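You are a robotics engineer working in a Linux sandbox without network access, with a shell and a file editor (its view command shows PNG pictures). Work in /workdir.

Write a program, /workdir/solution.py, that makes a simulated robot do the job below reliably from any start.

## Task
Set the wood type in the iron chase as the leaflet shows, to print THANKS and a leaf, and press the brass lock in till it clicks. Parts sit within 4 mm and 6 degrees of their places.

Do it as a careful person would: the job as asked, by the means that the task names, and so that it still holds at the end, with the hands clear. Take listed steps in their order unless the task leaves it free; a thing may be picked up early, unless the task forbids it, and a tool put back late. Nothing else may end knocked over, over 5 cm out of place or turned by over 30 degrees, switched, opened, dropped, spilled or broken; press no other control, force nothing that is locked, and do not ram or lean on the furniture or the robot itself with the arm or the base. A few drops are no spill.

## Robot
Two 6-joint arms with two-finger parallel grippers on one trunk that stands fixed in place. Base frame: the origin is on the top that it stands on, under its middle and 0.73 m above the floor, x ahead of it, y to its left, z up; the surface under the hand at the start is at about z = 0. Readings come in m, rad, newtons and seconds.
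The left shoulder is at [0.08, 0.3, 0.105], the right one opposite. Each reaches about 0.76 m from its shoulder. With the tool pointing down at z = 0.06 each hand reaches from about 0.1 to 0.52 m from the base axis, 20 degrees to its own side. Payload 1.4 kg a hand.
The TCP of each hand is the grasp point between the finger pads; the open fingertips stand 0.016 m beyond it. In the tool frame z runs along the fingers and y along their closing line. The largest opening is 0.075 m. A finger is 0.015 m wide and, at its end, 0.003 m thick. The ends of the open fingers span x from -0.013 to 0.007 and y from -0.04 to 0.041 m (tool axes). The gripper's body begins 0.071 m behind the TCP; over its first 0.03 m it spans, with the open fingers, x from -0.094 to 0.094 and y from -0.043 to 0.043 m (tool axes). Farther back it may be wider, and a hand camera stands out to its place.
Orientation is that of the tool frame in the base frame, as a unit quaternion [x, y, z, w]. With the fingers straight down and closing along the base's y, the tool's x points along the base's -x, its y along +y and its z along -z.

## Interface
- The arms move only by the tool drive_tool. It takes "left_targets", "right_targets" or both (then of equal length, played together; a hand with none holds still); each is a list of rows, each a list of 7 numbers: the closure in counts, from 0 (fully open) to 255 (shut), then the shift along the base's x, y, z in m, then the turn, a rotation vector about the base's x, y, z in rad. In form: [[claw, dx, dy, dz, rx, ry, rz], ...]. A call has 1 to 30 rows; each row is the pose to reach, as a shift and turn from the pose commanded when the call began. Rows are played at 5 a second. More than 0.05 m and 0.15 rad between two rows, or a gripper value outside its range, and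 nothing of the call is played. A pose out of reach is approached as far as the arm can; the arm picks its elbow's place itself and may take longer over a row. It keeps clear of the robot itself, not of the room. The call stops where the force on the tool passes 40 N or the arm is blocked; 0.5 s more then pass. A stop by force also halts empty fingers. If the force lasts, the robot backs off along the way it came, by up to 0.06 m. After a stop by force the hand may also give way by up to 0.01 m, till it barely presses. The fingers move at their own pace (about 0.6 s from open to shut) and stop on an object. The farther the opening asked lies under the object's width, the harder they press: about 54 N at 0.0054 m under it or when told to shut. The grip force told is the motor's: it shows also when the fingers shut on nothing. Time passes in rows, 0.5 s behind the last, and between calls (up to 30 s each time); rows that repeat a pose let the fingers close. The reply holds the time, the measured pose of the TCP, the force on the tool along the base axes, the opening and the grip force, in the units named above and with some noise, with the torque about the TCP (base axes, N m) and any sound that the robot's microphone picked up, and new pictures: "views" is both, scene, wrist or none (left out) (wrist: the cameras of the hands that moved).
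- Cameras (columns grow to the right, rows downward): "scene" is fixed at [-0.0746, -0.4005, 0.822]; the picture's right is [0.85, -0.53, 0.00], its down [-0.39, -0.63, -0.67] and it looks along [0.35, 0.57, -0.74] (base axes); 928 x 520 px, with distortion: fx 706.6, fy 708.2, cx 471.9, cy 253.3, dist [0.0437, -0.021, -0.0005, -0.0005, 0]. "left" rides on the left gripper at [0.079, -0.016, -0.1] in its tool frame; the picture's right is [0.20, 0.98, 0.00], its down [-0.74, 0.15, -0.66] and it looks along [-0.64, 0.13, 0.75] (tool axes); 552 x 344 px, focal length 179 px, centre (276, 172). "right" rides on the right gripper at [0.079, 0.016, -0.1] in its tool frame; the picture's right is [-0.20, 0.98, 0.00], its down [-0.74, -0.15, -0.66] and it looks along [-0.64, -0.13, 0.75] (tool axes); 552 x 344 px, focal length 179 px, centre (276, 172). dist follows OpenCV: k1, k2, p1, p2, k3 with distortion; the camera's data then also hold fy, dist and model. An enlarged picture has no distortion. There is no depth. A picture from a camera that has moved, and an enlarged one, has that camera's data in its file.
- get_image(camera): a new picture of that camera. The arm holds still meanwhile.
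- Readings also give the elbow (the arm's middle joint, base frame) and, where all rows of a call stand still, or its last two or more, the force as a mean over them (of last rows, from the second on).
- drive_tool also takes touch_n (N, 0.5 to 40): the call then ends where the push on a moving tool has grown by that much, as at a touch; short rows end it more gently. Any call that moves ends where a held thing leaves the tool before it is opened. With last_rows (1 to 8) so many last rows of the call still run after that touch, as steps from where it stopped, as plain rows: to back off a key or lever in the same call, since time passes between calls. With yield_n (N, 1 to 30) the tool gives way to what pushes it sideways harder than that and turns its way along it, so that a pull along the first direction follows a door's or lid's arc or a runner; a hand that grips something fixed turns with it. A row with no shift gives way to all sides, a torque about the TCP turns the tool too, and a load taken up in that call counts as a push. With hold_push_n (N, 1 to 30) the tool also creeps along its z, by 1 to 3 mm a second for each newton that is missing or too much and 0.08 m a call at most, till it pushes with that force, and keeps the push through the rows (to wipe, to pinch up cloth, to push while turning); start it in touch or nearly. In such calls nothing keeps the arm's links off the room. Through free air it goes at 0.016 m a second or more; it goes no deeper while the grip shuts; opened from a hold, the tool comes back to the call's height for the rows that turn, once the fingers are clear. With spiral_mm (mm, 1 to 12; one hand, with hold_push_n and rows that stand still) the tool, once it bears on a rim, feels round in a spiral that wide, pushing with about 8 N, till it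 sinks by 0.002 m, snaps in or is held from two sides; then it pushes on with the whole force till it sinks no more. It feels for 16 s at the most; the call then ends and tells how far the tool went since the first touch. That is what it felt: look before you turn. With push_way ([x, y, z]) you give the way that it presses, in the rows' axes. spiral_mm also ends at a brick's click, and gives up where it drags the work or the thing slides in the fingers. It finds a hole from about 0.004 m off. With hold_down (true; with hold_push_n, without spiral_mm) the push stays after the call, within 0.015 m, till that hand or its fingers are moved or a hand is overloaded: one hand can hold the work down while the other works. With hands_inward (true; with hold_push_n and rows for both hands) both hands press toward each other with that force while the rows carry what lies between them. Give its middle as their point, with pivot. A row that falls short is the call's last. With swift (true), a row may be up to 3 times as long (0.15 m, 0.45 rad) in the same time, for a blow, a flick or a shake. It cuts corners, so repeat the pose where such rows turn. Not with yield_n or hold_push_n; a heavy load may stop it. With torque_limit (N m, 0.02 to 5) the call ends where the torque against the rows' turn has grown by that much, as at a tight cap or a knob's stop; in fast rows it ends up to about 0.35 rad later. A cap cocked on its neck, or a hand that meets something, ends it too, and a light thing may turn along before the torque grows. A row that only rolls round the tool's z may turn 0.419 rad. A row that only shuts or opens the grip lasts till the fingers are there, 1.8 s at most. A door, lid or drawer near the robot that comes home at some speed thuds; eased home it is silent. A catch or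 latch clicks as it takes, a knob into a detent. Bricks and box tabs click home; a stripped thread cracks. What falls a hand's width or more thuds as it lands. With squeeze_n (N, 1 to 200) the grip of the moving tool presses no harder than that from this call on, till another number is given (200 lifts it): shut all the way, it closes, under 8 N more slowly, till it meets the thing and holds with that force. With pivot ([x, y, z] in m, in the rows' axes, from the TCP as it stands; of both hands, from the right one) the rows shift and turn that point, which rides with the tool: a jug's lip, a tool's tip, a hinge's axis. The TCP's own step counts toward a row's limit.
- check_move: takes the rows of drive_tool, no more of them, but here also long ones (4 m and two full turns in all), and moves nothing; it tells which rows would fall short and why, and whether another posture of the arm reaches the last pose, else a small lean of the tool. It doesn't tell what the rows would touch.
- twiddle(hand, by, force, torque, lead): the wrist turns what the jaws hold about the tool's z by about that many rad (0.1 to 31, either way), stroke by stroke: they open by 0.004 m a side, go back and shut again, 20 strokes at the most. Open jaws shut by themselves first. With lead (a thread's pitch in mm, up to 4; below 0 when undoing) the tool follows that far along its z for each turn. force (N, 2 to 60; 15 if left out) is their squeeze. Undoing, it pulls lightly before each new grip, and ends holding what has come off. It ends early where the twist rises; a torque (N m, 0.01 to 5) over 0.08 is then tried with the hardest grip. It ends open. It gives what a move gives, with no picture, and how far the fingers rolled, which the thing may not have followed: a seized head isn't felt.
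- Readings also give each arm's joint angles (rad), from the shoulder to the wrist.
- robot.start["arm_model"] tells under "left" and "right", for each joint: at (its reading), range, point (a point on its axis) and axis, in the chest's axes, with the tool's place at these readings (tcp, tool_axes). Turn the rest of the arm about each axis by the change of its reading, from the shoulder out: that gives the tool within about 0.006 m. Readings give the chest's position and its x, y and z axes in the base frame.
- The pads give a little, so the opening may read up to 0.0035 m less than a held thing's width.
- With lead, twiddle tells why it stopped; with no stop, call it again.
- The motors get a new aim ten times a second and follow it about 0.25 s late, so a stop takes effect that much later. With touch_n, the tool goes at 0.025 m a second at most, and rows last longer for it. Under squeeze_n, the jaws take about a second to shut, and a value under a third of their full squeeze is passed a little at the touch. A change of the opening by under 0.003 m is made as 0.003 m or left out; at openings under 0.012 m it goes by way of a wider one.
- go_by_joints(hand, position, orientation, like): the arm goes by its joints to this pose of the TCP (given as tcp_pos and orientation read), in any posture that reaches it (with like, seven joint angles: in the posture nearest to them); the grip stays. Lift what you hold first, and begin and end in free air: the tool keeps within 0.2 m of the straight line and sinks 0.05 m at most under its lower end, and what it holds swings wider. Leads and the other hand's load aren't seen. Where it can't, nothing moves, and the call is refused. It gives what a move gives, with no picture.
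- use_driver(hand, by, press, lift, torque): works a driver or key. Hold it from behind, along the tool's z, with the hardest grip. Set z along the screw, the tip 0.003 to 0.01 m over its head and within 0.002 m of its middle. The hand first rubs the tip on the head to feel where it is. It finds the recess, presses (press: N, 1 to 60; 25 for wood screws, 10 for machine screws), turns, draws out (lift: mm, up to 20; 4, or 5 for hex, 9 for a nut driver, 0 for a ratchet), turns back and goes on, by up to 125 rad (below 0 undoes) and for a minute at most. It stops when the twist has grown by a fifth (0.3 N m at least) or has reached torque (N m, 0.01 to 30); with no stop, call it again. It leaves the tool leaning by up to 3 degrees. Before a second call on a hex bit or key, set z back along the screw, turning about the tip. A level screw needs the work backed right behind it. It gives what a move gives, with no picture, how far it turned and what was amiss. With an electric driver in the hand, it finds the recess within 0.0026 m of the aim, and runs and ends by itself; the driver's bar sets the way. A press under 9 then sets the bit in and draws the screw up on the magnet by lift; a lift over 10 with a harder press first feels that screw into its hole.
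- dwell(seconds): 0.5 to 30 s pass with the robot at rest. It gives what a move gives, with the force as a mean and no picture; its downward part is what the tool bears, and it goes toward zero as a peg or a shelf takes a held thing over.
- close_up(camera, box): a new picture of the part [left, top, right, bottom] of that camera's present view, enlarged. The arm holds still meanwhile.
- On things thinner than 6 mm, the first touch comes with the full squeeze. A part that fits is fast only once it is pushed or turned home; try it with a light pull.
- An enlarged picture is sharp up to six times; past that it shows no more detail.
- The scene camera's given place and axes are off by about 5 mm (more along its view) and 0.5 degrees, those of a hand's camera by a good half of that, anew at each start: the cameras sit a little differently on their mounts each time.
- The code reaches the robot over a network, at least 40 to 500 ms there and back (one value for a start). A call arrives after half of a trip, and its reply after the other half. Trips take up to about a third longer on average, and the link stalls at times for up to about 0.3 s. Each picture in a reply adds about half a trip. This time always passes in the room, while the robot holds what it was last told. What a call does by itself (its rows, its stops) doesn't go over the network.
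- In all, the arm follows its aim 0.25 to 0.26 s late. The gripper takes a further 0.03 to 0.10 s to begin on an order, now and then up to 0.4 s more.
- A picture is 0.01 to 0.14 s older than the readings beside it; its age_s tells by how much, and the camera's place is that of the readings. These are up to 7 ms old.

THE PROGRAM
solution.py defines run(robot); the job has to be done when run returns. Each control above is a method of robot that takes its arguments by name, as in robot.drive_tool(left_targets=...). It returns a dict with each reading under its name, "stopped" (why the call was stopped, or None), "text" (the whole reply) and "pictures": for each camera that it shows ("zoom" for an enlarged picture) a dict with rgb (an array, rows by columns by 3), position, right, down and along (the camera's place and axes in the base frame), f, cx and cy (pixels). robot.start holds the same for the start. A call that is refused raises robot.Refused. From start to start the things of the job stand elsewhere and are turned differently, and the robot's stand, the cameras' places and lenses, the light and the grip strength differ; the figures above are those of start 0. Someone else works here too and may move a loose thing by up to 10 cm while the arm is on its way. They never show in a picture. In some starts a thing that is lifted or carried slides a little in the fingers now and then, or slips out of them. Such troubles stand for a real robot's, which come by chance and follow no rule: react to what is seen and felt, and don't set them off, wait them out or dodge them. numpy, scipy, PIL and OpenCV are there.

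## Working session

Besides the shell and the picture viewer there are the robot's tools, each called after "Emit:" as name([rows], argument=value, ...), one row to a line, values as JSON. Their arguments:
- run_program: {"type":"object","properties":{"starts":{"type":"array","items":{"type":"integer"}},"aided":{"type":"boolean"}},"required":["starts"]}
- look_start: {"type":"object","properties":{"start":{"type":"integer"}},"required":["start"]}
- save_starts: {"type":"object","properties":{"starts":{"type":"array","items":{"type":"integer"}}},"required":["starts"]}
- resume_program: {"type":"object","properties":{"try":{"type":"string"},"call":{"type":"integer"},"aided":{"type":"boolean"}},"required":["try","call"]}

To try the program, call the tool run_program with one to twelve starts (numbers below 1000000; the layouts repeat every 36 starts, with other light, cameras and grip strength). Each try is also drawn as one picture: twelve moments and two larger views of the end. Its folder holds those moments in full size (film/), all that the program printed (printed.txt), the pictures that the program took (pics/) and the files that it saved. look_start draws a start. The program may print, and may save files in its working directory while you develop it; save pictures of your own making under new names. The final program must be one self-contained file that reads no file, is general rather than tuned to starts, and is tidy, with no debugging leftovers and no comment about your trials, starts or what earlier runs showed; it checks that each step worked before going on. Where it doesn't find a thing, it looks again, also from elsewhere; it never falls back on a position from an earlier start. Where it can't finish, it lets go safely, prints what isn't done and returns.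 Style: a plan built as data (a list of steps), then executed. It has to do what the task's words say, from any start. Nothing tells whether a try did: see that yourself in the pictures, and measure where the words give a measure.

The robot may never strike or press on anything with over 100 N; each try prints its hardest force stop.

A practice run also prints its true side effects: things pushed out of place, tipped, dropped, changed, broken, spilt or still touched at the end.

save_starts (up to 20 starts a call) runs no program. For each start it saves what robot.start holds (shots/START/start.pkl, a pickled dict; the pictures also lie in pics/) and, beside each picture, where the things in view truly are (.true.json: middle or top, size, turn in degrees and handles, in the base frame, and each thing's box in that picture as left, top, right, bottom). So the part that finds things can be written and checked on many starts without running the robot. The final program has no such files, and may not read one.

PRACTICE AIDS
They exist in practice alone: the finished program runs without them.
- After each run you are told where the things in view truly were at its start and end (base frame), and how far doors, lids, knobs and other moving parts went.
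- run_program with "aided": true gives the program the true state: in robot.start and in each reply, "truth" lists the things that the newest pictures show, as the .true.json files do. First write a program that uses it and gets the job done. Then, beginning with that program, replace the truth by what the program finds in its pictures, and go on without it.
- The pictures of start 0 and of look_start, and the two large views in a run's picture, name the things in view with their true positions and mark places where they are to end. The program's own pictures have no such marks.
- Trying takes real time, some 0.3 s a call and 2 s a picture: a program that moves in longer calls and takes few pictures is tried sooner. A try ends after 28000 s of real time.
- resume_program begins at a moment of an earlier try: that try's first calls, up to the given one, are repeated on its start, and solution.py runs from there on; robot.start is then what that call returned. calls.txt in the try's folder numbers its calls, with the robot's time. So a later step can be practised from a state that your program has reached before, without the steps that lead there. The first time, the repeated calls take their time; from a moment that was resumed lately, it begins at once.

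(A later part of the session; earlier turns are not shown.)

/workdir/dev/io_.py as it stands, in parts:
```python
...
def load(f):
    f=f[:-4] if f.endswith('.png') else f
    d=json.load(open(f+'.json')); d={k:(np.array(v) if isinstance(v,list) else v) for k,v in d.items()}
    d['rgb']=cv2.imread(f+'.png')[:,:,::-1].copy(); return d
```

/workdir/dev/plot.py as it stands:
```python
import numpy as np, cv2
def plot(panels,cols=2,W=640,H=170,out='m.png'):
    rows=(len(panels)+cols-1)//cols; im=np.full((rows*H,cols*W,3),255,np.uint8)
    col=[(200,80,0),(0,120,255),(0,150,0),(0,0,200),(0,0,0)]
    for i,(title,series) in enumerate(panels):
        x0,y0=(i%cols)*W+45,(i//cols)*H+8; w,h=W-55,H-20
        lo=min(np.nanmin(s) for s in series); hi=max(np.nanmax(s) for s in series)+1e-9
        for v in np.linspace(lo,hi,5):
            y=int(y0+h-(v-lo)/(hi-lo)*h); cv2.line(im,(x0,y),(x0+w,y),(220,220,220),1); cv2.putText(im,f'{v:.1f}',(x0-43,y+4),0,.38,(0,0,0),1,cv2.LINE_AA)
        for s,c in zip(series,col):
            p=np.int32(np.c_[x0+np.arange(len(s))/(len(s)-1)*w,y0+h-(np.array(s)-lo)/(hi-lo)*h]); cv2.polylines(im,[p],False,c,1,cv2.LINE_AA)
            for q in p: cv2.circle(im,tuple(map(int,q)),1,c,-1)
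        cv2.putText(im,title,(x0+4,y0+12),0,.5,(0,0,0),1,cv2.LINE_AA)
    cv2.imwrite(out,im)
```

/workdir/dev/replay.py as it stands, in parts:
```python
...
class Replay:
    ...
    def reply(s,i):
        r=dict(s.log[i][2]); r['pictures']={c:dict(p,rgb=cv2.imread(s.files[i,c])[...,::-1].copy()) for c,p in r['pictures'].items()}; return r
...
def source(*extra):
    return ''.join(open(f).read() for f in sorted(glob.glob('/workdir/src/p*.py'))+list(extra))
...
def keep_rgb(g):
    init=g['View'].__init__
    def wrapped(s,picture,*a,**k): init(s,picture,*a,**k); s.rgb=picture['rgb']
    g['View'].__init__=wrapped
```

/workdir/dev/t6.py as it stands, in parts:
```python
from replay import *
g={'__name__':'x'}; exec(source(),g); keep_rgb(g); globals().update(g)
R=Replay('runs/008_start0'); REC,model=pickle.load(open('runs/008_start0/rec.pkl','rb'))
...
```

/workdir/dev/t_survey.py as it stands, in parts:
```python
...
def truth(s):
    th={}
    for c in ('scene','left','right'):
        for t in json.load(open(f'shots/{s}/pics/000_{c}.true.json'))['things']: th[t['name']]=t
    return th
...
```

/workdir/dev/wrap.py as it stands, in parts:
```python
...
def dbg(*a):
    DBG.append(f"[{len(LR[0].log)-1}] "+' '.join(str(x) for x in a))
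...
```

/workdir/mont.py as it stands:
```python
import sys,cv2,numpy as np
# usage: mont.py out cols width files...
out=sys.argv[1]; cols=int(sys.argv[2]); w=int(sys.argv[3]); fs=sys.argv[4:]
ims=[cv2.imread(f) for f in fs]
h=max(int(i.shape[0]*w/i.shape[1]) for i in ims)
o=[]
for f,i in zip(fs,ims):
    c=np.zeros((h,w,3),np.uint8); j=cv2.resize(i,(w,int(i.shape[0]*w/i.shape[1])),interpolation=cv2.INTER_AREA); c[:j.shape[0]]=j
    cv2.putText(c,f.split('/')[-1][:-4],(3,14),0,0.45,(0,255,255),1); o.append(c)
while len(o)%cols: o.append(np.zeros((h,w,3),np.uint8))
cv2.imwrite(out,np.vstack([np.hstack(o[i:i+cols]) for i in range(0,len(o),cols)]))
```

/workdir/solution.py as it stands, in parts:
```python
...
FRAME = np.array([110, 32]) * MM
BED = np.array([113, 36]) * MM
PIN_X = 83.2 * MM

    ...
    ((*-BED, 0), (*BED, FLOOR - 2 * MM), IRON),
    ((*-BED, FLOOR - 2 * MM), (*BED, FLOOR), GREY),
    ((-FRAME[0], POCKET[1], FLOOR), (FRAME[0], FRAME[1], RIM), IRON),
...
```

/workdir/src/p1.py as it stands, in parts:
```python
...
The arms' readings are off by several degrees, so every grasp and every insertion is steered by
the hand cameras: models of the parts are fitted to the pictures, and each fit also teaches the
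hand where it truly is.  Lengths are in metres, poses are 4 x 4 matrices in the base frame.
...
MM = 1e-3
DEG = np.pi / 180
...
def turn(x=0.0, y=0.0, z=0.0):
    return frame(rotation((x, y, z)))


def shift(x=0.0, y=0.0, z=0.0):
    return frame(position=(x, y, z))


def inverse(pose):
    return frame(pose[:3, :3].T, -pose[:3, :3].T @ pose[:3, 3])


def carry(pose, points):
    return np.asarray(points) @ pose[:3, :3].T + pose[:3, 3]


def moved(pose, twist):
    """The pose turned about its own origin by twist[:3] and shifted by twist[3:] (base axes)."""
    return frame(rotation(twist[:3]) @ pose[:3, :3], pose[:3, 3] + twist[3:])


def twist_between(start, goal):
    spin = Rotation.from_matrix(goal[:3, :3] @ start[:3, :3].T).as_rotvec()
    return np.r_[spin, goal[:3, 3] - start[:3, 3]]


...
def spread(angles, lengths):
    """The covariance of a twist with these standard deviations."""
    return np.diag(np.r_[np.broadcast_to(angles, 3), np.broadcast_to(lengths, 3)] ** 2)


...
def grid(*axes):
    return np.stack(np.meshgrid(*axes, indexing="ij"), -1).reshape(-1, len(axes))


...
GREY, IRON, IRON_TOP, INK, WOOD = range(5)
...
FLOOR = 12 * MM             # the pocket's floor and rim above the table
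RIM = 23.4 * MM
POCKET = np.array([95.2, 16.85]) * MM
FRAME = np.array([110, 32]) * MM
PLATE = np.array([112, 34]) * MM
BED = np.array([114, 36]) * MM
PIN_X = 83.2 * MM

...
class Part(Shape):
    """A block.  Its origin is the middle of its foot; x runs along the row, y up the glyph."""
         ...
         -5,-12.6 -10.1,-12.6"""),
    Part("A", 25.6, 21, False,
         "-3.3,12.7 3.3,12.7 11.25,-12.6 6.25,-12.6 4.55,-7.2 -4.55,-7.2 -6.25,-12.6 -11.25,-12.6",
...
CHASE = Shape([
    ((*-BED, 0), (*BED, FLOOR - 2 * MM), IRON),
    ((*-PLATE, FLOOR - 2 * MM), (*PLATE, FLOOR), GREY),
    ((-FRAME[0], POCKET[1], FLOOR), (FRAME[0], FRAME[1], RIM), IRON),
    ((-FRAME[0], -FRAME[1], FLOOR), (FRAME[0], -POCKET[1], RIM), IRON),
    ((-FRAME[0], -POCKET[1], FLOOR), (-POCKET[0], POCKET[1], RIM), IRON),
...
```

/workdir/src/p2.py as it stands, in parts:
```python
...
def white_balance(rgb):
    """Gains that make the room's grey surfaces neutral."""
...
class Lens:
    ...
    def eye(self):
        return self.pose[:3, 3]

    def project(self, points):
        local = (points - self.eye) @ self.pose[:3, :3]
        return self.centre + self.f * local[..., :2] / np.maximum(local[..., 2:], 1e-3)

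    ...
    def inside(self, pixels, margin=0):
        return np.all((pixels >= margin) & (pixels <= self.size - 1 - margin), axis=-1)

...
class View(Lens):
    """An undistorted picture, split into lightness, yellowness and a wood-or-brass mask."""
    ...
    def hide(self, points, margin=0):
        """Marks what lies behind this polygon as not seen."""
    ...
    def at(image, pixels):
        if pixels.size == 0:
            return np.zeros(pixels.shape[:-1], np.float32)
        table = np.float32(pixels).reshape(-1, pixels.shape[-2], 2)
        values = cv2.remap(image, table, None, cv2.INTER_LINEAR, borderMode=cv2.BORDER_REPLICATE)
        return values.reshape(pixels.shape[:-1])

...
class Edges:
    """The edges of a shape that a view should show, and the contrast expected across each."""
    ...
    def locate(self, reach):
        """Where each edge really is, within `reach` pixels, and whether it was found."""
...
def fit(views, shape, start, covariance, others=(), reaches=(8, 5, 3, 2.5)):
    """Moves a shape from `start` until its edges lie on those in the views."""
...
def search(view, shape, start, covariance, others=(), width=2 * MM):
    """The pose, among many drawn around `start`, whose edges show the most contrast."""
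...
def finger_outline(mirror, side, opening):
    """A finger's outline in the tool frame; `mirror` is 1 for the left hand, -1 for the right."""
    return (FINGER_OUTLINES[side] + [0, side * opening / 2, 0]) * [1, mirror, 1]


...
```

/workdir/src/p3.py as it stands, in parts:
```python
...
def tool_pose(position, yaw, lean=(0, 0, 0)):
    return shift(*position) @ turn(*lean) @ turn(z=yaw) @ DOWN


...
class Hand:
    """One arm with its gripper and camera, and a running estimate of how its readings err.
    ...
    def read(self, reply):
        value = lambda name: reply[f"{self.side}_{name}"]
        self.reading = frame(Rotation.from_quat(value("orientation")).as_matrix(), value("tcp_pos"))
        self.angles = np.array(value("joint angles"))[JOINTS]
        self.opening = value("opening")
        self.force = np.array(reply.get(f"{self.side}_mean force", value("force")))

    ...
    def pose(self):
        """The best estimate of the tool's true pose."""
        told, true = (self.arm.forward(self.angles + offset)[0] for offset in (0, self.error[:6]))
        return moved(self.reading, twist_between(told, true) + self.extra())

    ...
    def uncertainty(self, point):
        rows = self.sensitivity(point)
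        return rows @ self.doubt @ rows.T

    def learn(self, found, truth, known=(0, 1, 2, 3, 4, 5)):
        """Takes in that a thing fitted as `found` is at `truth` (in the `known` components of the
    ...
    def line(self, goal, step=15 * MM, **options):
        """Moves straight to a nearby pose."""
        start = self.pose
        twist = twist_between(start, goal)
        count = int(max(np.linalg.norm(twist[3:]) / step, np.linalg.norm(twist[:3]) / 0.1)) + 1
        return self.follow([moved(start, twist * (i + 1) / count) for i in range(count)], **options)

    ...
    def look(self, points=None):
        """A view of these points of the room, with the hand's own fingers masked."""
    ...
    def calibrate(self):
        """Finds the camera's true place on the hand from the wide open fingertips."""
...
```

View /workdir/m3.png

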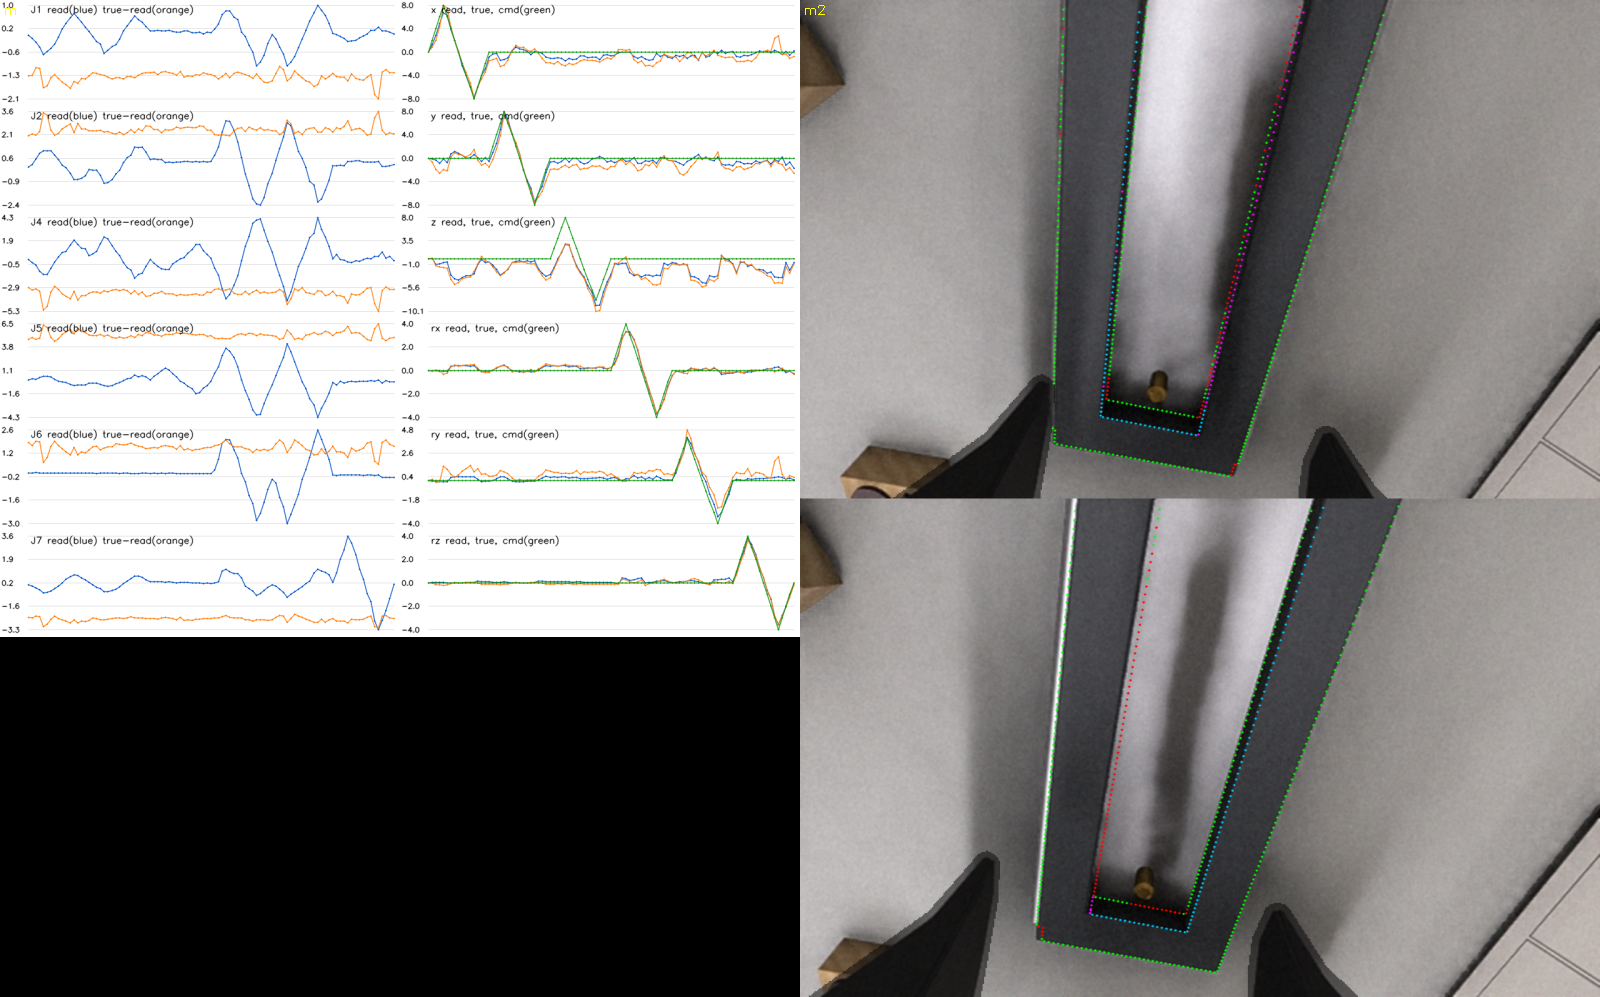

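```bash
cd /workdir && python3 - <<'EOF'
import json,glob
for s in (0,5,18):
    d=json.load(open(glob.glob(f'shots/{s}/pics/*scene.true.json')[0]))
    d=d if isinstance(d,list) else list(d.values())[0]
    for t in d:
        if 'chase' in t['name'] or (s==0 and ('block' in t['name'] or 'lock' in t['name'])): print(s,{k:v for k,v in t.items() if k!='box'})
EOF
cat > dev/e7.py <<'EOF'
def fmt(t): return f"rot {t[:3]/DEG} pos {t[3:]/MM}"
REC=[]
def run(robot):
    h=Hand(robot,'left'); t=robot.truth['iron chase']; C=shift(*t['centre'][:2])@turn(z=-np.pi/2); cy=C[1,3]; cx=C[0,3]
    def see(tag,pts=None,learn=True):
        v=h.look(pts)
        cov=4*h.uncertainty(C[:3,3])+spread(.5*DEG,2*MM); p0=h.pose
        f=fit([v],CHASE,search(v,CHASE,C,cov/2),cov)
        if f.support>.5 and learn: h.learn(f,C)
        REC.append(dict(tag=tag,call=len(robot.log)-1,cam=h.pose@h.mount,read=h.reading,sup=f.support,n=f.count))
        dbg(tag,f'{f.support:.2f}',f.count,fmt(twist_between(h.reading,h.pose)))
    h.line(tool_pose((cx-.08,.3,.12),0),step=.03); dbg(h.calibrate(),(h.mount-h.given_mount)[:3,3]/MM)
    h.line(tool_pose((cx,cy,.12),-np.pi/2),step=.03); see('first')
    k=0
    for x,y,z,yaw in ((0,-.05,.07,-90),(.04,-.05,.07,-90),(-.04,-.05,.07,-90),(0,-.09,.07,-45),(0,-.08,.06,0),(-.04,-.06,.06,0),(0.04,0,.09,0),(0,.08,.06,0),(0,.05,.07,45),(0,.04,.07,80),(.04,.04,.07,80),(-.04,.04,.07,80)):
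        h.line(tool_pose((cx+x,cy+y,z),yaw*DEG),step=.03); k+=1
        see(k,carry(C,CHASE.corners))
        for e in (-1,1):
            if h.lens.inside(h.lens.project(carry(inverse(h.pose)@C,[e*.09,0,.02])),25): see(k,carry(C,grid([e*.07,e*.12],[-.04,.04],[0,.024])),False)
    pickle.dump(REC,open('rec.pkl','wb'))
EOF
cat src/p1.py src/p2.py src/p3.py dev/e7.py dev/wrap.py > solution.py
```

```text
Traceback (most recent call last):
  File "<stdin>", line 5, in <module>
TypeError: 'float' object is not iterable
```

Emit:
run_program(starts=[0], aided=true)

```text
start 0: the program ran to its end; ended at 44 s after 44 calls; force stops 0; side effects: none; picture: runs/009_start0/film.png
truly, at the start (base frame, m): leaf block middle [0.288, 0.358, 0.012], turned -1.0 degrees; letter s block middle [0.245, -0.044, 0.012], turned 90.0 degrees; letter k block middle [0.233, 0.159, 0.012], turned 44.0 degrees; letter n block middle [0.433, 0.181, 0.012], turned 67.0 degrees; letter a block middle [0.228, 0.091, 0.012], turned 36.0 degrees; letter h block middle [0.376, -0.1, 0.012], turned -167.0 degrees; letter t block middle [0.426, 0.309, 0.012], turned 128.0 degrees; brass lock middle [0.255, 0.238, 0.011], turned -138.0 degrees; leaf pane middle [0.365, -0.307, 0.01], turned -165.0 degrees; leaf pane middle [0.48, -0.307, 0.01], turned 35.0 degrees; leaf pane middle [0.345, -0.235, 0.01], turned 91.0 degrees; leaf pane middle [0.479, -0.228, 0.01], turned 134.0 degrees; iron chase middle [0.34, 0.11, 0.012], turned -90.0 degrees; large silicone mat middle [0.36, -0.49, 0.001], turned -90.0 degrees; leaf frame middle [0.36, -0.492, 0.006], turned -90.0 degrees; thanks type leaflet middle [0.57, 0.079, 0.133], turned -91.0 degrees
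truly, at the end (base frame, m): leaf block middle [0.288, 0.358, 0.012], turned -1.0 degrees; letter s block middle [0.245, -0.044, 0.012], turned 90.0 degrees; letter k block middle [0.233, 0.159, 0.012], turned 44.0 degrees; letter n block middle [0.433, 0.181, 0.012], turned 67.0 degrees; letter a block middle [0.228, 0.091, 0.012], turned 36.0 degrees; letter h block middle [0.376, -0.1, 0.012], turned -167.0 degrees; letter t block middle [0.426, 0.309, 0.012], turned 128.0 degrees; brass lock middle [0.255, 0.238, 0.011], turned -138.0 degrees; iron chase middle [0.34, 0.11, 0.012], turned -90.0 degrees; leaf pane middle [0.365, -0.307, 0.01], turned -165.0 degrees; leaf pane middle [0.48, -0.307, 0.01], turned 35.0 degrees; leaf pane middle [0.345, -0.235, 0.01], turned 91.0 degrees; leaf pane middle [0.479, -0.228, 0.01], turned 134.0 degrees; large silicone mat middle [0.36, -0.49, 0.001], turned -90.0 degrees; leaf frame middle [0.36, -0.492, 0.006], turned -90.0 degrees; thanks type leaflet middle [0.57, 0.079, 0.133], turned -91.0 degrees
```

```bash
cd /workdir && cat runs/009_start0/dbg.txt; python3 - <<'EOF'
import pickle
L=pickle.load(open('runs/009_start0/log.pkl','rb'))
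for t in L[0][2]['truth']:
    if 'chase' in t['name'] or 'block' in t['name'] or 'lock' in t['name']: print({k:v for k,v in t.items() if k not in('box','boxes')})
EOF
cd runs/009_start0/pics; f=$(ls *zoom.png | sed -n '4p;6p;8p;10p;12p;14p;19p;21p;25p'); python3 /workdir/mont.py /workdir/m.png 3 552 $f
```

```text
[2] True [-0.03  0.12 -2.86]
[4] first 0.83 648 rot [ 2.36  0.94 -1.22] pos [ 3.73 24.33  8.66]
[6] 1 0.77 303 rot [ 3.28  0.45 -1.1 ] pos [ 5.27 19.8   3.9 ]
[7] 1 0.57 139 rot [ 3.28  0.45 -1.1 ] pos [ 5.27 19.8   3.9 ]
[9] 2 0.87 430 rot [ 3.25  1.56 -1.06] pos [ 5.64 12.33 -2.26]
[10] 2 0.87 192 rot [ 3.25  1.56 -1.06] pos [ 5.64 12.33 -2.26]
[12] 3 0.83 473 rot [ 3.96  1.36 -1.14] pos [ 7.96 14.62 -2.63]
[13] 3 0.81 159 rot [ 3.96  1.36 -1.14] pos [ 7.96 14.62 -2.63]
[15] 4 0.87 549 rot [ 4.19  1.8  -1.34] pos [ 6.03 12.65 -3.  ]
[16] 4 0.85 260 rot [ 4.19  1.8  -1.34] pos [ 6.03 12.65 -3.  ]
[18] 5 0.76 739 rot [ 4.36  2.38 -1.23] pos [ 3.98  9.85 -3.88]
[19] 5 0.83 287 rot [ 4.36  2.38 -1.23] pos [ 3.98  9.85 -3.88]
[20] 5 0.76 348 rot [ 4.36  2.38 -1.23] pos [ 3.98  9.85 -3.88]
[22] 6 0.78 609 rot [ 4.3   2.24 -1.03] pos [ 5.12 12.84 -4.23]
[23] 6 0.76 224 rot [ 4.3   2.24 -1.03] pos [ 5.12 12.84 -4.23]
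[24] 6 0.79 255 rot [ 4.3   2.24 -1.03] pos [ 5.12 12.84 -4.23]
[26] 7 0.87 744 rot [ 3.53  2.67 -1.12] pos [ 2.52  9.16 -3.97]
[27] 7 0.86 300 rot [ 3.53  2.67 -1.12] pos [ 2.52  9.16 -3.97]
[28] 7 0.89 235 rot [ 3.53  2.67 -1.12] pos [ 2.52  9.16 -3.97]
[30] 8 0.82 729 rot [ 3.01  3.16 -1.12] pos [ 1.21  6.8  -1.98]
[31] 8 0.82 274 rot [ 3.01  3.16 -1.12] pos [ 1.21  6.8  -1.98]
[32] 8 0.80 386 rot [ 3.01  3.16 -1.12] pos [ 1.21  6.8  -1.98]
[34] 9 0.89 551 rot [ 3.06  3.21 -0.97] pos [ 0.51  7.98 -4.94]
[35] 9 0.87 238 rot [ 3.06  3.21 -0.97] pos [ 0.51  7.98 -4.94]
[37] 10 0.78 331 rot [ 3.41  3.34 -1.01] pos [-0.14  7.74 -7.16]
[38] 10 0.64 124 rot [ 3.41  3.34 -1.01] pos [-0.14  7.74 -7.16]
[40] 11 0.91 519 rot [ 3.26  4.04 -1.27] pos [-0.84  6.24 -7.8 ]
[41] 11 0.67 139 rot [ 3.26  4.04 -1.27] pos [-0.84  6.24 -7.8 ]
[43] 12 0.86 564 rot [ 3.48  3.36 -0.97] pos [ 0.29  9.   -7.78]
[44] 12 0.79 160 rot [ 3.48  3.36 -0.97] pos [ 0.29  9.   -7.78]
{'name': 'leaf block', 'centre': [0.288, 0.358, 0.012], 'size': [0.03, 0.032, 0.023], 'yaw': -1.0, 'tilt': 0, 'foot_top_z': [0.0, 0.023]}
{'name': 'letter s block', 'centre': [0.245, -0.044, 0.012], 'size': [0.02, 0.032, 0.023], 'yaw': 90.0, 'tilt': 0, 'foot_top_z': [0.0, 0.023]}
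{'name': 'letter k block', 'centre': [0.233, 0.159, 0.012], 'size': [0.022, 0.032, 0.023], 'yaw': 44.0, 'tilt': 0, 'foot_top_z': [0.0, 0.023]}
{'name': 'letter n block', 'centre': [0.433, 0.181, 0.012], 'size': [0.024, 0.032, 0.023], 'yaw': 67.0, 'tilt': 0, 'foot_top_z': [0.0, 0.023]}
{'name': 'letter a block', 'centre': [0.228, 0.091, 0.012], 'size': [0.026, 0.032, 0.023], 'yaw': 36.0, 'tilt': 0, 'foot_top_z': [0.0, 0.023]}
{'name': 'letter h block', 'centre': [0.376, -0.1, 0.012], 'size': [0.023, 0.032, 0.023], 'yaw': -167.0, 'tilt': 0, 'foot_top_z': [0.0, 0.023]}
{'name': 'letter t block', 'centre': [0.426, 0.309, 0.012], 'size': [0.021, 0.032, 0.023], 'yaw': 128.0, 'tilt': 0, 'foot_top_z': [0.0, 0.023]}
{'name': 'brass lock', 'centre': [0.255, 0.238, 0.011], 'size': [0.022, 0.032, 0.022], 'yaw': -138.0, 'tilt': 0, 'foot_top_z': [0.0, 0.023]}
{'name': 'iron chase', 'centre': [0.34, 0.11, 0.012], 'size': [0.226, 0.072, 0.024], 'yaw': -90.0, 'tilt': 0, 'foot_top_z': [0.0, 0.024]}
```

View /workdir/m.png

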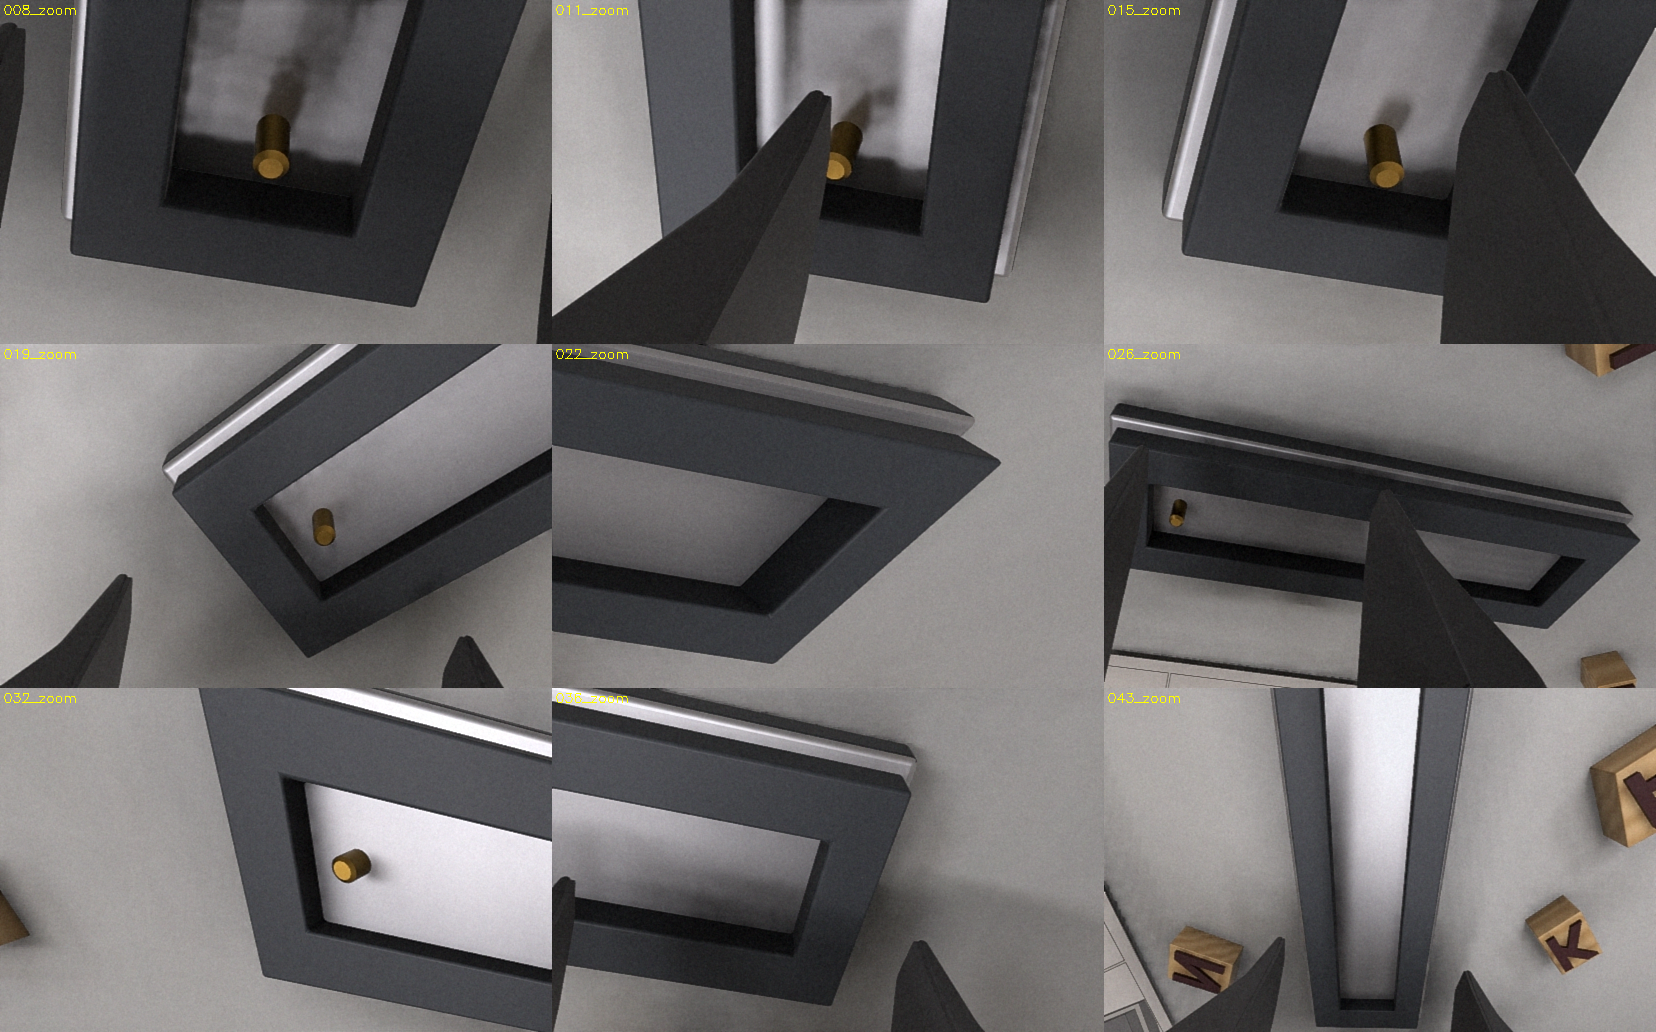

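```bash
cd /workdir && python3 - <<'EOF'
s=open('src/p1.py').read()
s=s.replace("((*-PLATE, FLOOR - 2 * MM), (*PLATE, FLOOR), GREY),","((*-BED, FLOOR - 2 * MM), (*BED, FLOOR), GREY),")
s=s.replace("PLATE = np.array([112, 34]) * MM\nBED = np.array([114, 36]) * MM\n","BED = np.array([113, 36]) * MM\n")
open('src/p1.py','w').write(s)
EOF
cat > dev/ba1.py <<'EOF'
from replay import *
from scipy.optimize import least_squares
g={'__name__':'x'}; exec(source(),g); keep_rgb(g); globals().update(g)
np.set_printoptions(precision=2,suppress=True,linewidth=200)
R=Replay('runs/009_start0'); REC=pickle.load(open('runs/009_start0/rec.pkl','rb'))
h=Hand(R,'left'); h.mount=shift(-.03*MM,.12*MM,-2.86*MM)@h.given_mount
C=shift(.34,.11)@turn(z=-np.pi/2)
st={}
for r in REC:
    v=View(R.reply(r['call'])['pictures']['zoom'],inverse(C)@r['cam'],h.gains); tool=v.pose@inverse(h.mount)
    for side in (-1,1): v.hide(carry(tool,finger_outline(1,side,.075)),v.f*.02)
    st.setdefault(r['tag'],[]).append(v)
S=list(st.values()); classes={}; obs=[]
for k,vs in enumerate(S):
    f=fit(vs,CHASE,np.eye(4),spread(2*DEG,5*MM)); print(k,round(f.support,2),twist_between(np.eye(4),f.pose)/np.r_[[DEG]*3,[MM]*3])
    for v in vs:
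        v.pose=inverse(f.pose)@v.pose
        e=Edges(v,CHASE,np.eye(4)); t,ok=e.locate(4)
        for m in e.members:
            L=e.local[m]
            if m.sum()<4 or np.ptp(L[:,2])>1e-6: continue
            ax=0 if np.ptp(L[:,0])<1e-6 else 1
            key=('xy'[ax],round(abs(L[0,ax])/MM,1),round(L[0,2]/MM,1),bool(e.faint[m].mean()>.5))
            c=classes.setdefault(key,len(classes)); m=m&ok
            if m.sum()>3: obs.append((k,v,e.local[m],t[m],e.normal[m],c,ax,np.sign(L[0,ax]),np.sign(e.light[m].mean())))
n=len(S)
def res(p):
    out=[]; D=p[6*n:-1].reshape(-1,2)*MM
    for k,v,L,t,N,c,ax,sg,pol in obs:
        L=L.copy(); L[:,ax]+=sg*D[c,0]; L[:,2]+=D[c,1]
        P=carry(moved(np.eye(4),p[6*k:6*k+6]*np.r_[[DEG]*3,[MM]*3]),L)
        out.append((((t-v.project(P))*N).sum(1)-pol*p[-1])*min(1,(20/len(L))**.5))
    pri=[D[c]/MM*(np.array([.3,.3])+np.array([10*(key[:3]==('x',113,10)),10*(key[2]==12)])) for key,c in classes.items()]
    return np.concatenate(out+pri)
p=least_squares(res,np.zeros(6*n+2*len(classes)+1),loss='soft_l1',f_scale=.4).x
for key,c in sorted(classes.items()): print(key,np.array(key[1:3])+p[6*n+2*c:6*n+2*c+2],sum(len(o[2]) for o in obs if o[5]==c))
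print('bias px',p[-1],'med',np.median(np.abs(res(p))))
for k,vs in enumerate(S):
    for v in vs: v.pose=inverse(moved(np.eye(4),p[6*k:6*k+6]*np.r_[[DEG]*3,[MM]*3]))@v.pose
pickle.dump([(k,v.rgb,v.pose,v.f,v.centre,v.clear) for k,vs in enumerate(S) for v in vs],open('dev/ba1.pkl','wb'))
tags=list(st)
for k,vs in enumerate(S):
    rd=[r for r in REC if r['tag']==tags[k]][0]['read']; print(k,twist_between(rd,C@vs[0].pose@inverse(h.mount))/np.r_[[DEG]*3,[MM]*3])
EOF
time python3 dev/ba1.py
```

```text
0 0.9 [ 0.61  1.14 -0.09 -0.24  0.05  2.07]
1 0.93 [ 1.1  -0.68 -0.08 -6.01 -1.29  5.87]
2 0.99 [ 0.29 -0.44  0.07 -0.6  -0.02 -0.07]
3 0.94 [-0.08 -0.16 -0.05 -0.21 -0.05  0.1 ]
4 0.94 [-0.02 -0.07 -0.04 -0.   -0.04  0.07]
5 0.94 [-0.09  0.04  0.02  0.73 -0.19  0.42]
6 0.93 [-0.3   0.23  0.15  0.98 -0.34  0.38]
7 0.98 [-0.01 -0.01 -0.   -0.02  0.05 -0.05]
8 0.95 [-0.11 -0.11 -0.05 -0.06  0.1  -0.16]
9 1.0 [ 0.06 -0.09 -0.05 -0.31  0.1  -0.18]
10 0.99 [ 0.18  0.18 -0.04 -0.36  0.08 -0.57]
11 0.96 [-0.57 -0.07  0.02 -1.54 -0.61 -1.33]
12 0.99 [-0.09  0.18  0.06 -0.73  0.3  -1.04]
('x', np.float64(95.2), np.float64(12.0), False) [96.19 12.  ] 542
('x', np.float64(95.2), np.float64(23.4), False) [94.63 23.41] 35
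('x', np.float64(95.2), np.float64(23.4), True) [96.48 23.04] 581
('x', np.float64(110.0), np.float64(23.4), False) [110.92  23.29] 919
('y', np.float64(16.8), np.float64(12.0), False) [16.89 12.02] 1988
('y', np.float64(16.8), np.float64(23.4), False) [16.76 22.79] 1506
('y', np.float64(16.8), np.float64(23.4), True) [17.2  22.88] 1690
('y', np.float64(32.0), np.float64(12.0), False) [32.21 11.99] 1592
('y', np.float64(32.0), np.float64(23.4), False) [32.28 22.96] 2357
('y', np.float64(32.0), np.float64(23.4), True) [31.67 22.62] 1242
('y', np.float64(36.0), np.float64(0.0), False) [36.26  0.55] 968
('y', np.float64(36.0), np.float64(10.0), False) [36.01 10.07] 1992
bias px -0.05660626548092963 med 0.08474996470952706
0 [-0.24  1.87 -1.2   5.68 30.06  4.27]
1 [ 3.79  1.51 -1.04  7.75 12.91 -2.16]
2 [ 3.51  2.02 -1.14  6.16 11.04 -2.43]
3 [ 4.33  1.42 -0.94  7.91 13.25 -2.39]
4 [ 4.32  1.73 -1.22  5.99 11.66 -3.  ]
5 [ 4.34  2.18 -1.24  3.9  11.3  -4.22]
6 [ 4.37  1.99 -0.96  4.82 13.22 -4.34]
7 [ 3.56  2.77 -1.15  2.37  8.95 -2.71]
8 [ 2.89  3.17 -1.15  0.79  7.57 -1.23]
9 [ 2.82  3.4  -1.05  0.39  8.48 -4.02]
10 [ 3.12  3.56 -0.96  0.01  7.72 -5.72]
11 [ 3.14  3.24 -1.24 -1.03  5.29 -5.25]
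12 [ 3.16  3.26 -1.04 -0.25  9.18 -6.41]
real	0m30.358s
user	0m33.618s
sys	0m0.279s
```

```bash
cd /workdir && cat > dev/pin1.py <<'EOF'
from replay import *
from scipy.optimize import minimize
g={'__name__':'x'}; exec(source(),g); keep_rgb(g); globals().update(g)
np.set_printoptions(precision=2,suppress=True,linewidth=200)
V=[]
for k,rgb,pose,f,c,clear in pickle.load(open('dev/ba1.pkl','rb')):
    v=View(dict(rgb=rgb,f=f,cx=c[0]+.5,cy=c[1]+.5),pose,white_balance(rgb)); v.clear=clear
    p=v.project(np.array([[.084,0,.012],[.084,0,.024]]))
    if k and v.inside(p,20).all() and (v.at(clear,p)>.5).all() and f/np.linalg.norm(v.eye-[.084,0,.02])>2300: V.append(v)
print(len(V))
a=np.arange(32)/32*2*np.pi; ring=np.c_[np.cos(a),np.sin(a),0*a]
def hull(v,p):
    x,y,r,top,r2,ch=p*MM
    P=np.vstack([ring*r+[x,y,.012],ring*r+[x,y,top-ch],ring*r2+[x,y,top]]); return cv2.convexHull(np.float32(v.project(P)))[:,0]
M=[np.clip((v.yellow/(v.light+10)-.15)/.3,0,1) for v in V]
def cost(p):
    s=0
    for v,m in zip(V,M):
        c=np.int32(v.project(np.array([.084,0,.018]))); R=int(v.f/np.linalg.norm(v.eye-[.084,0,.02])*.011); lo=np.maximum(c-R,0); sub=m[lo[1]:c[1]+R,lo[0]:c[0]+R]
        im=np.zeros(np.array(sub.shape)*4,np.uint8); cv2.fillConvexPoly(im,np.int32(((hull(v,p)-lo)*4+1.5)*16),255,cv2.LINE_AA,4)
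        s+=((cv2.resize(im,sub.shape[::-1],interpolation=cv2.INTER_AREA)/255-sub)**2).sum()/R**2
    return s
p=minimize(cost,[84,0,3,23.5,2,1.5],method='Nelder-Mead',options=dict(initial_simplex=np.vstack([np.zeros(6),np.eye(6)*.7])+[84,0,3,23.5,2,1.5],maxfev=900)).x; print(p)
ims=[]
for v in V[:8]:
    c=v.project(np.array([.084,0,.018])); R=v.f/np.linalg.norm(v.eye-[.084,0,.02])*.012; s=110/R
    A=np.array([[s,0,110-s*c[0]],[0,s,110-s*c[1]]]); im=cv2.warpAffine(v.rgb[...,::-1],A,(220,220),flags=cv2.INTER_CUBIC)
    for P in (hull(v,p),v.project(ring*p[4]*MM+p[[0,1,3]]*MM)): cv2.polylines(im,[np.int32((P*s+A[:,2])*16)],True,(0,255,0),1,cv2.LINE_AA,4)
    ims.append(im)
cv2.imwrite('m.png',np.hstack(ims))
EOF
python3 dev/pin1.py; sed -e "s/key=('xy'\[ax\],/key=('xy'[ax]+('+-'[int(L[0,0]<0)] if ax==0 else ''),/" -e "s/^pickle.dump.*//" -e "s/; print(k,round.*//" -e "s/^tags=list(st)/sys.exit()/" dev/ba1.py > dev/ba2.py; python3 dev/ba2.py | grep "'x"
```

```text
8
[84.67  0.05  2.63 23.79  2.04  0.98]
('x+', np.float64(95.2), np.float64(12.0), False) [96.08 12.02] 252
('x+', np.float64(95.2), np.float64(23.4), False) [94.6  23.41] 35
('x+', np.float64(95.2), np.float64(23.4), True) [96.39 23.24] 263
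('x+', np.float64(110.0), np.float64(23.4), False) [110.78  23.14] 445
('x-', np.float64(95.2), np.float64(12.0), False) [95.18 11.98] 290
('x-', np.float64(95.2), np.float64(23.4), False) [95.2 23.4] 0
('x-', np.float64(95.2), np.float64(23.4), True) [95.32 23.01] 318
('x-', np.float64(110.0), np.float64(23.4), False) [109.85  23.23] 474
```

View /workdir/m.png

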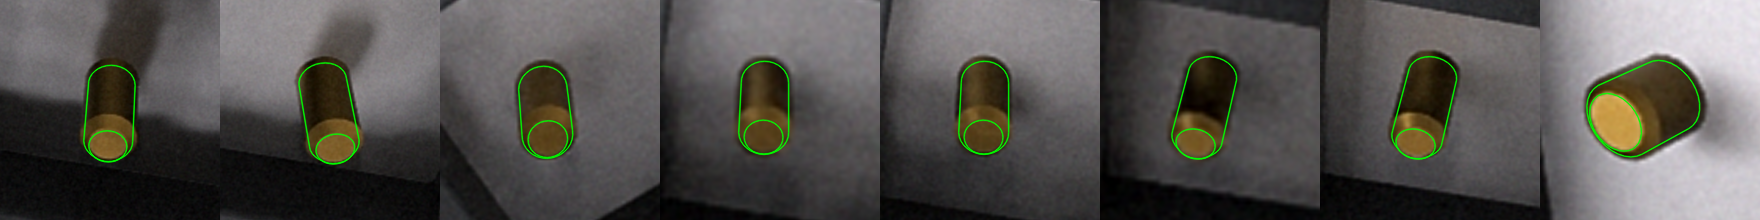

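```bash
cd /workdir && python3 - <<'EOF'
s=open('src/p1.py').read()
s=s.replace("RIM = 23.4 * MM","RIM = 23 * MM").replace("POCKET = np.array([95.2, 16.85])","POCKET = np.array([95.6, 16.85])").replace("FRAME = np.array([110, 32])","FRAME = np.array([110.3, 32.1])").replace("PIN_X = 83.2 * MM","PIN = np.array([84.15, 0, 24]) * MM").replace('Part("A", 25.6,','Part("A", 26,')
open('src/p1.py','w').write(s)
import json,numpy as np
for k in range(20):
    d=json.load(open(f'shots/{k}/pics/000_scene.json')); print(k,np.round(d['position'],2),np.round(d['along'],2),d['f'],end=' | ' if k%2==0 else '\n')
EOF
python3 mont.py m.png 2 800 shots/3/pics/000_scene.png shots/7/pics/000_scene.png shots/12/pics/000_scene.png shots/18/pics/000_scene.png
```

```text
0 [-0.07 -0.4   0.82] [ 0.36  0.57 -0.74] 706.6 | 1 [-0.15 -0.4   0.82] [ 0.38  0.54 -0.75] 706.6
2 [-0.48 -0.54  0.99] [ 0.56  0.54 -0.63] 706.6 | 3 [-0.38 -0.54  0.49] [ 0.66  0.69 -0.3 ] 706.6
4 [-0.4  -0.46  0.7 ] [ 0.67  0.46 -0.58] 706.6 | 5 [-0.13 -0.51  0.7 ] [ 0.47  0.66 -0.59] 706.6
6 [-0.14 -0.5   0.83] [ 0.37  0.64 -0.67] 706.6 | 7 [-0.14 -0.41  0.81] [ 0.34  0.57 -0.75] 582.2
8 [-0.12 -0.4   0.88] [ 0.32  0.58 -0.75] 706.6 | 9 [-0.24 -0.42  0.78] [ 0.47  0.62 -0.63] 706.6
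10 [-0.38  0.75  0.82] [ 0.57 -0.35 -0.74] 602.1 | 11 [-0.29 -0.43  0.72] [ 0.52  0.59 -0.61] 706.6
12 [-0.32  0.43  0.75] [ 0.63 -0.29 -0.72] 706.6 | 13 [-0.03 -0.48  0.83] [ 0.3   0.62 -0.73] 674.4
14 [-0.24 -0.56  0.62] [ 0.59  0.62 -0.52] 706.6 | 15 [-0.21 -0.53  0.73] [ 0.48  0.65 -0.59] 706.6
16 [-0.3  -0.99  1.36] [ 0.32  0.62 -0.72] 706.6 | 17 [-0.14 -0.36  0.82] [ 0.43  0.5  -0.75] 689.7
18 [-0.27 -0.61  0.43] [ 0.6   0.74 -0.31] 706.6 | 19 [-0.13 -0.1   1.01] [ 0.39  0.24 -0.89] 706.6
```

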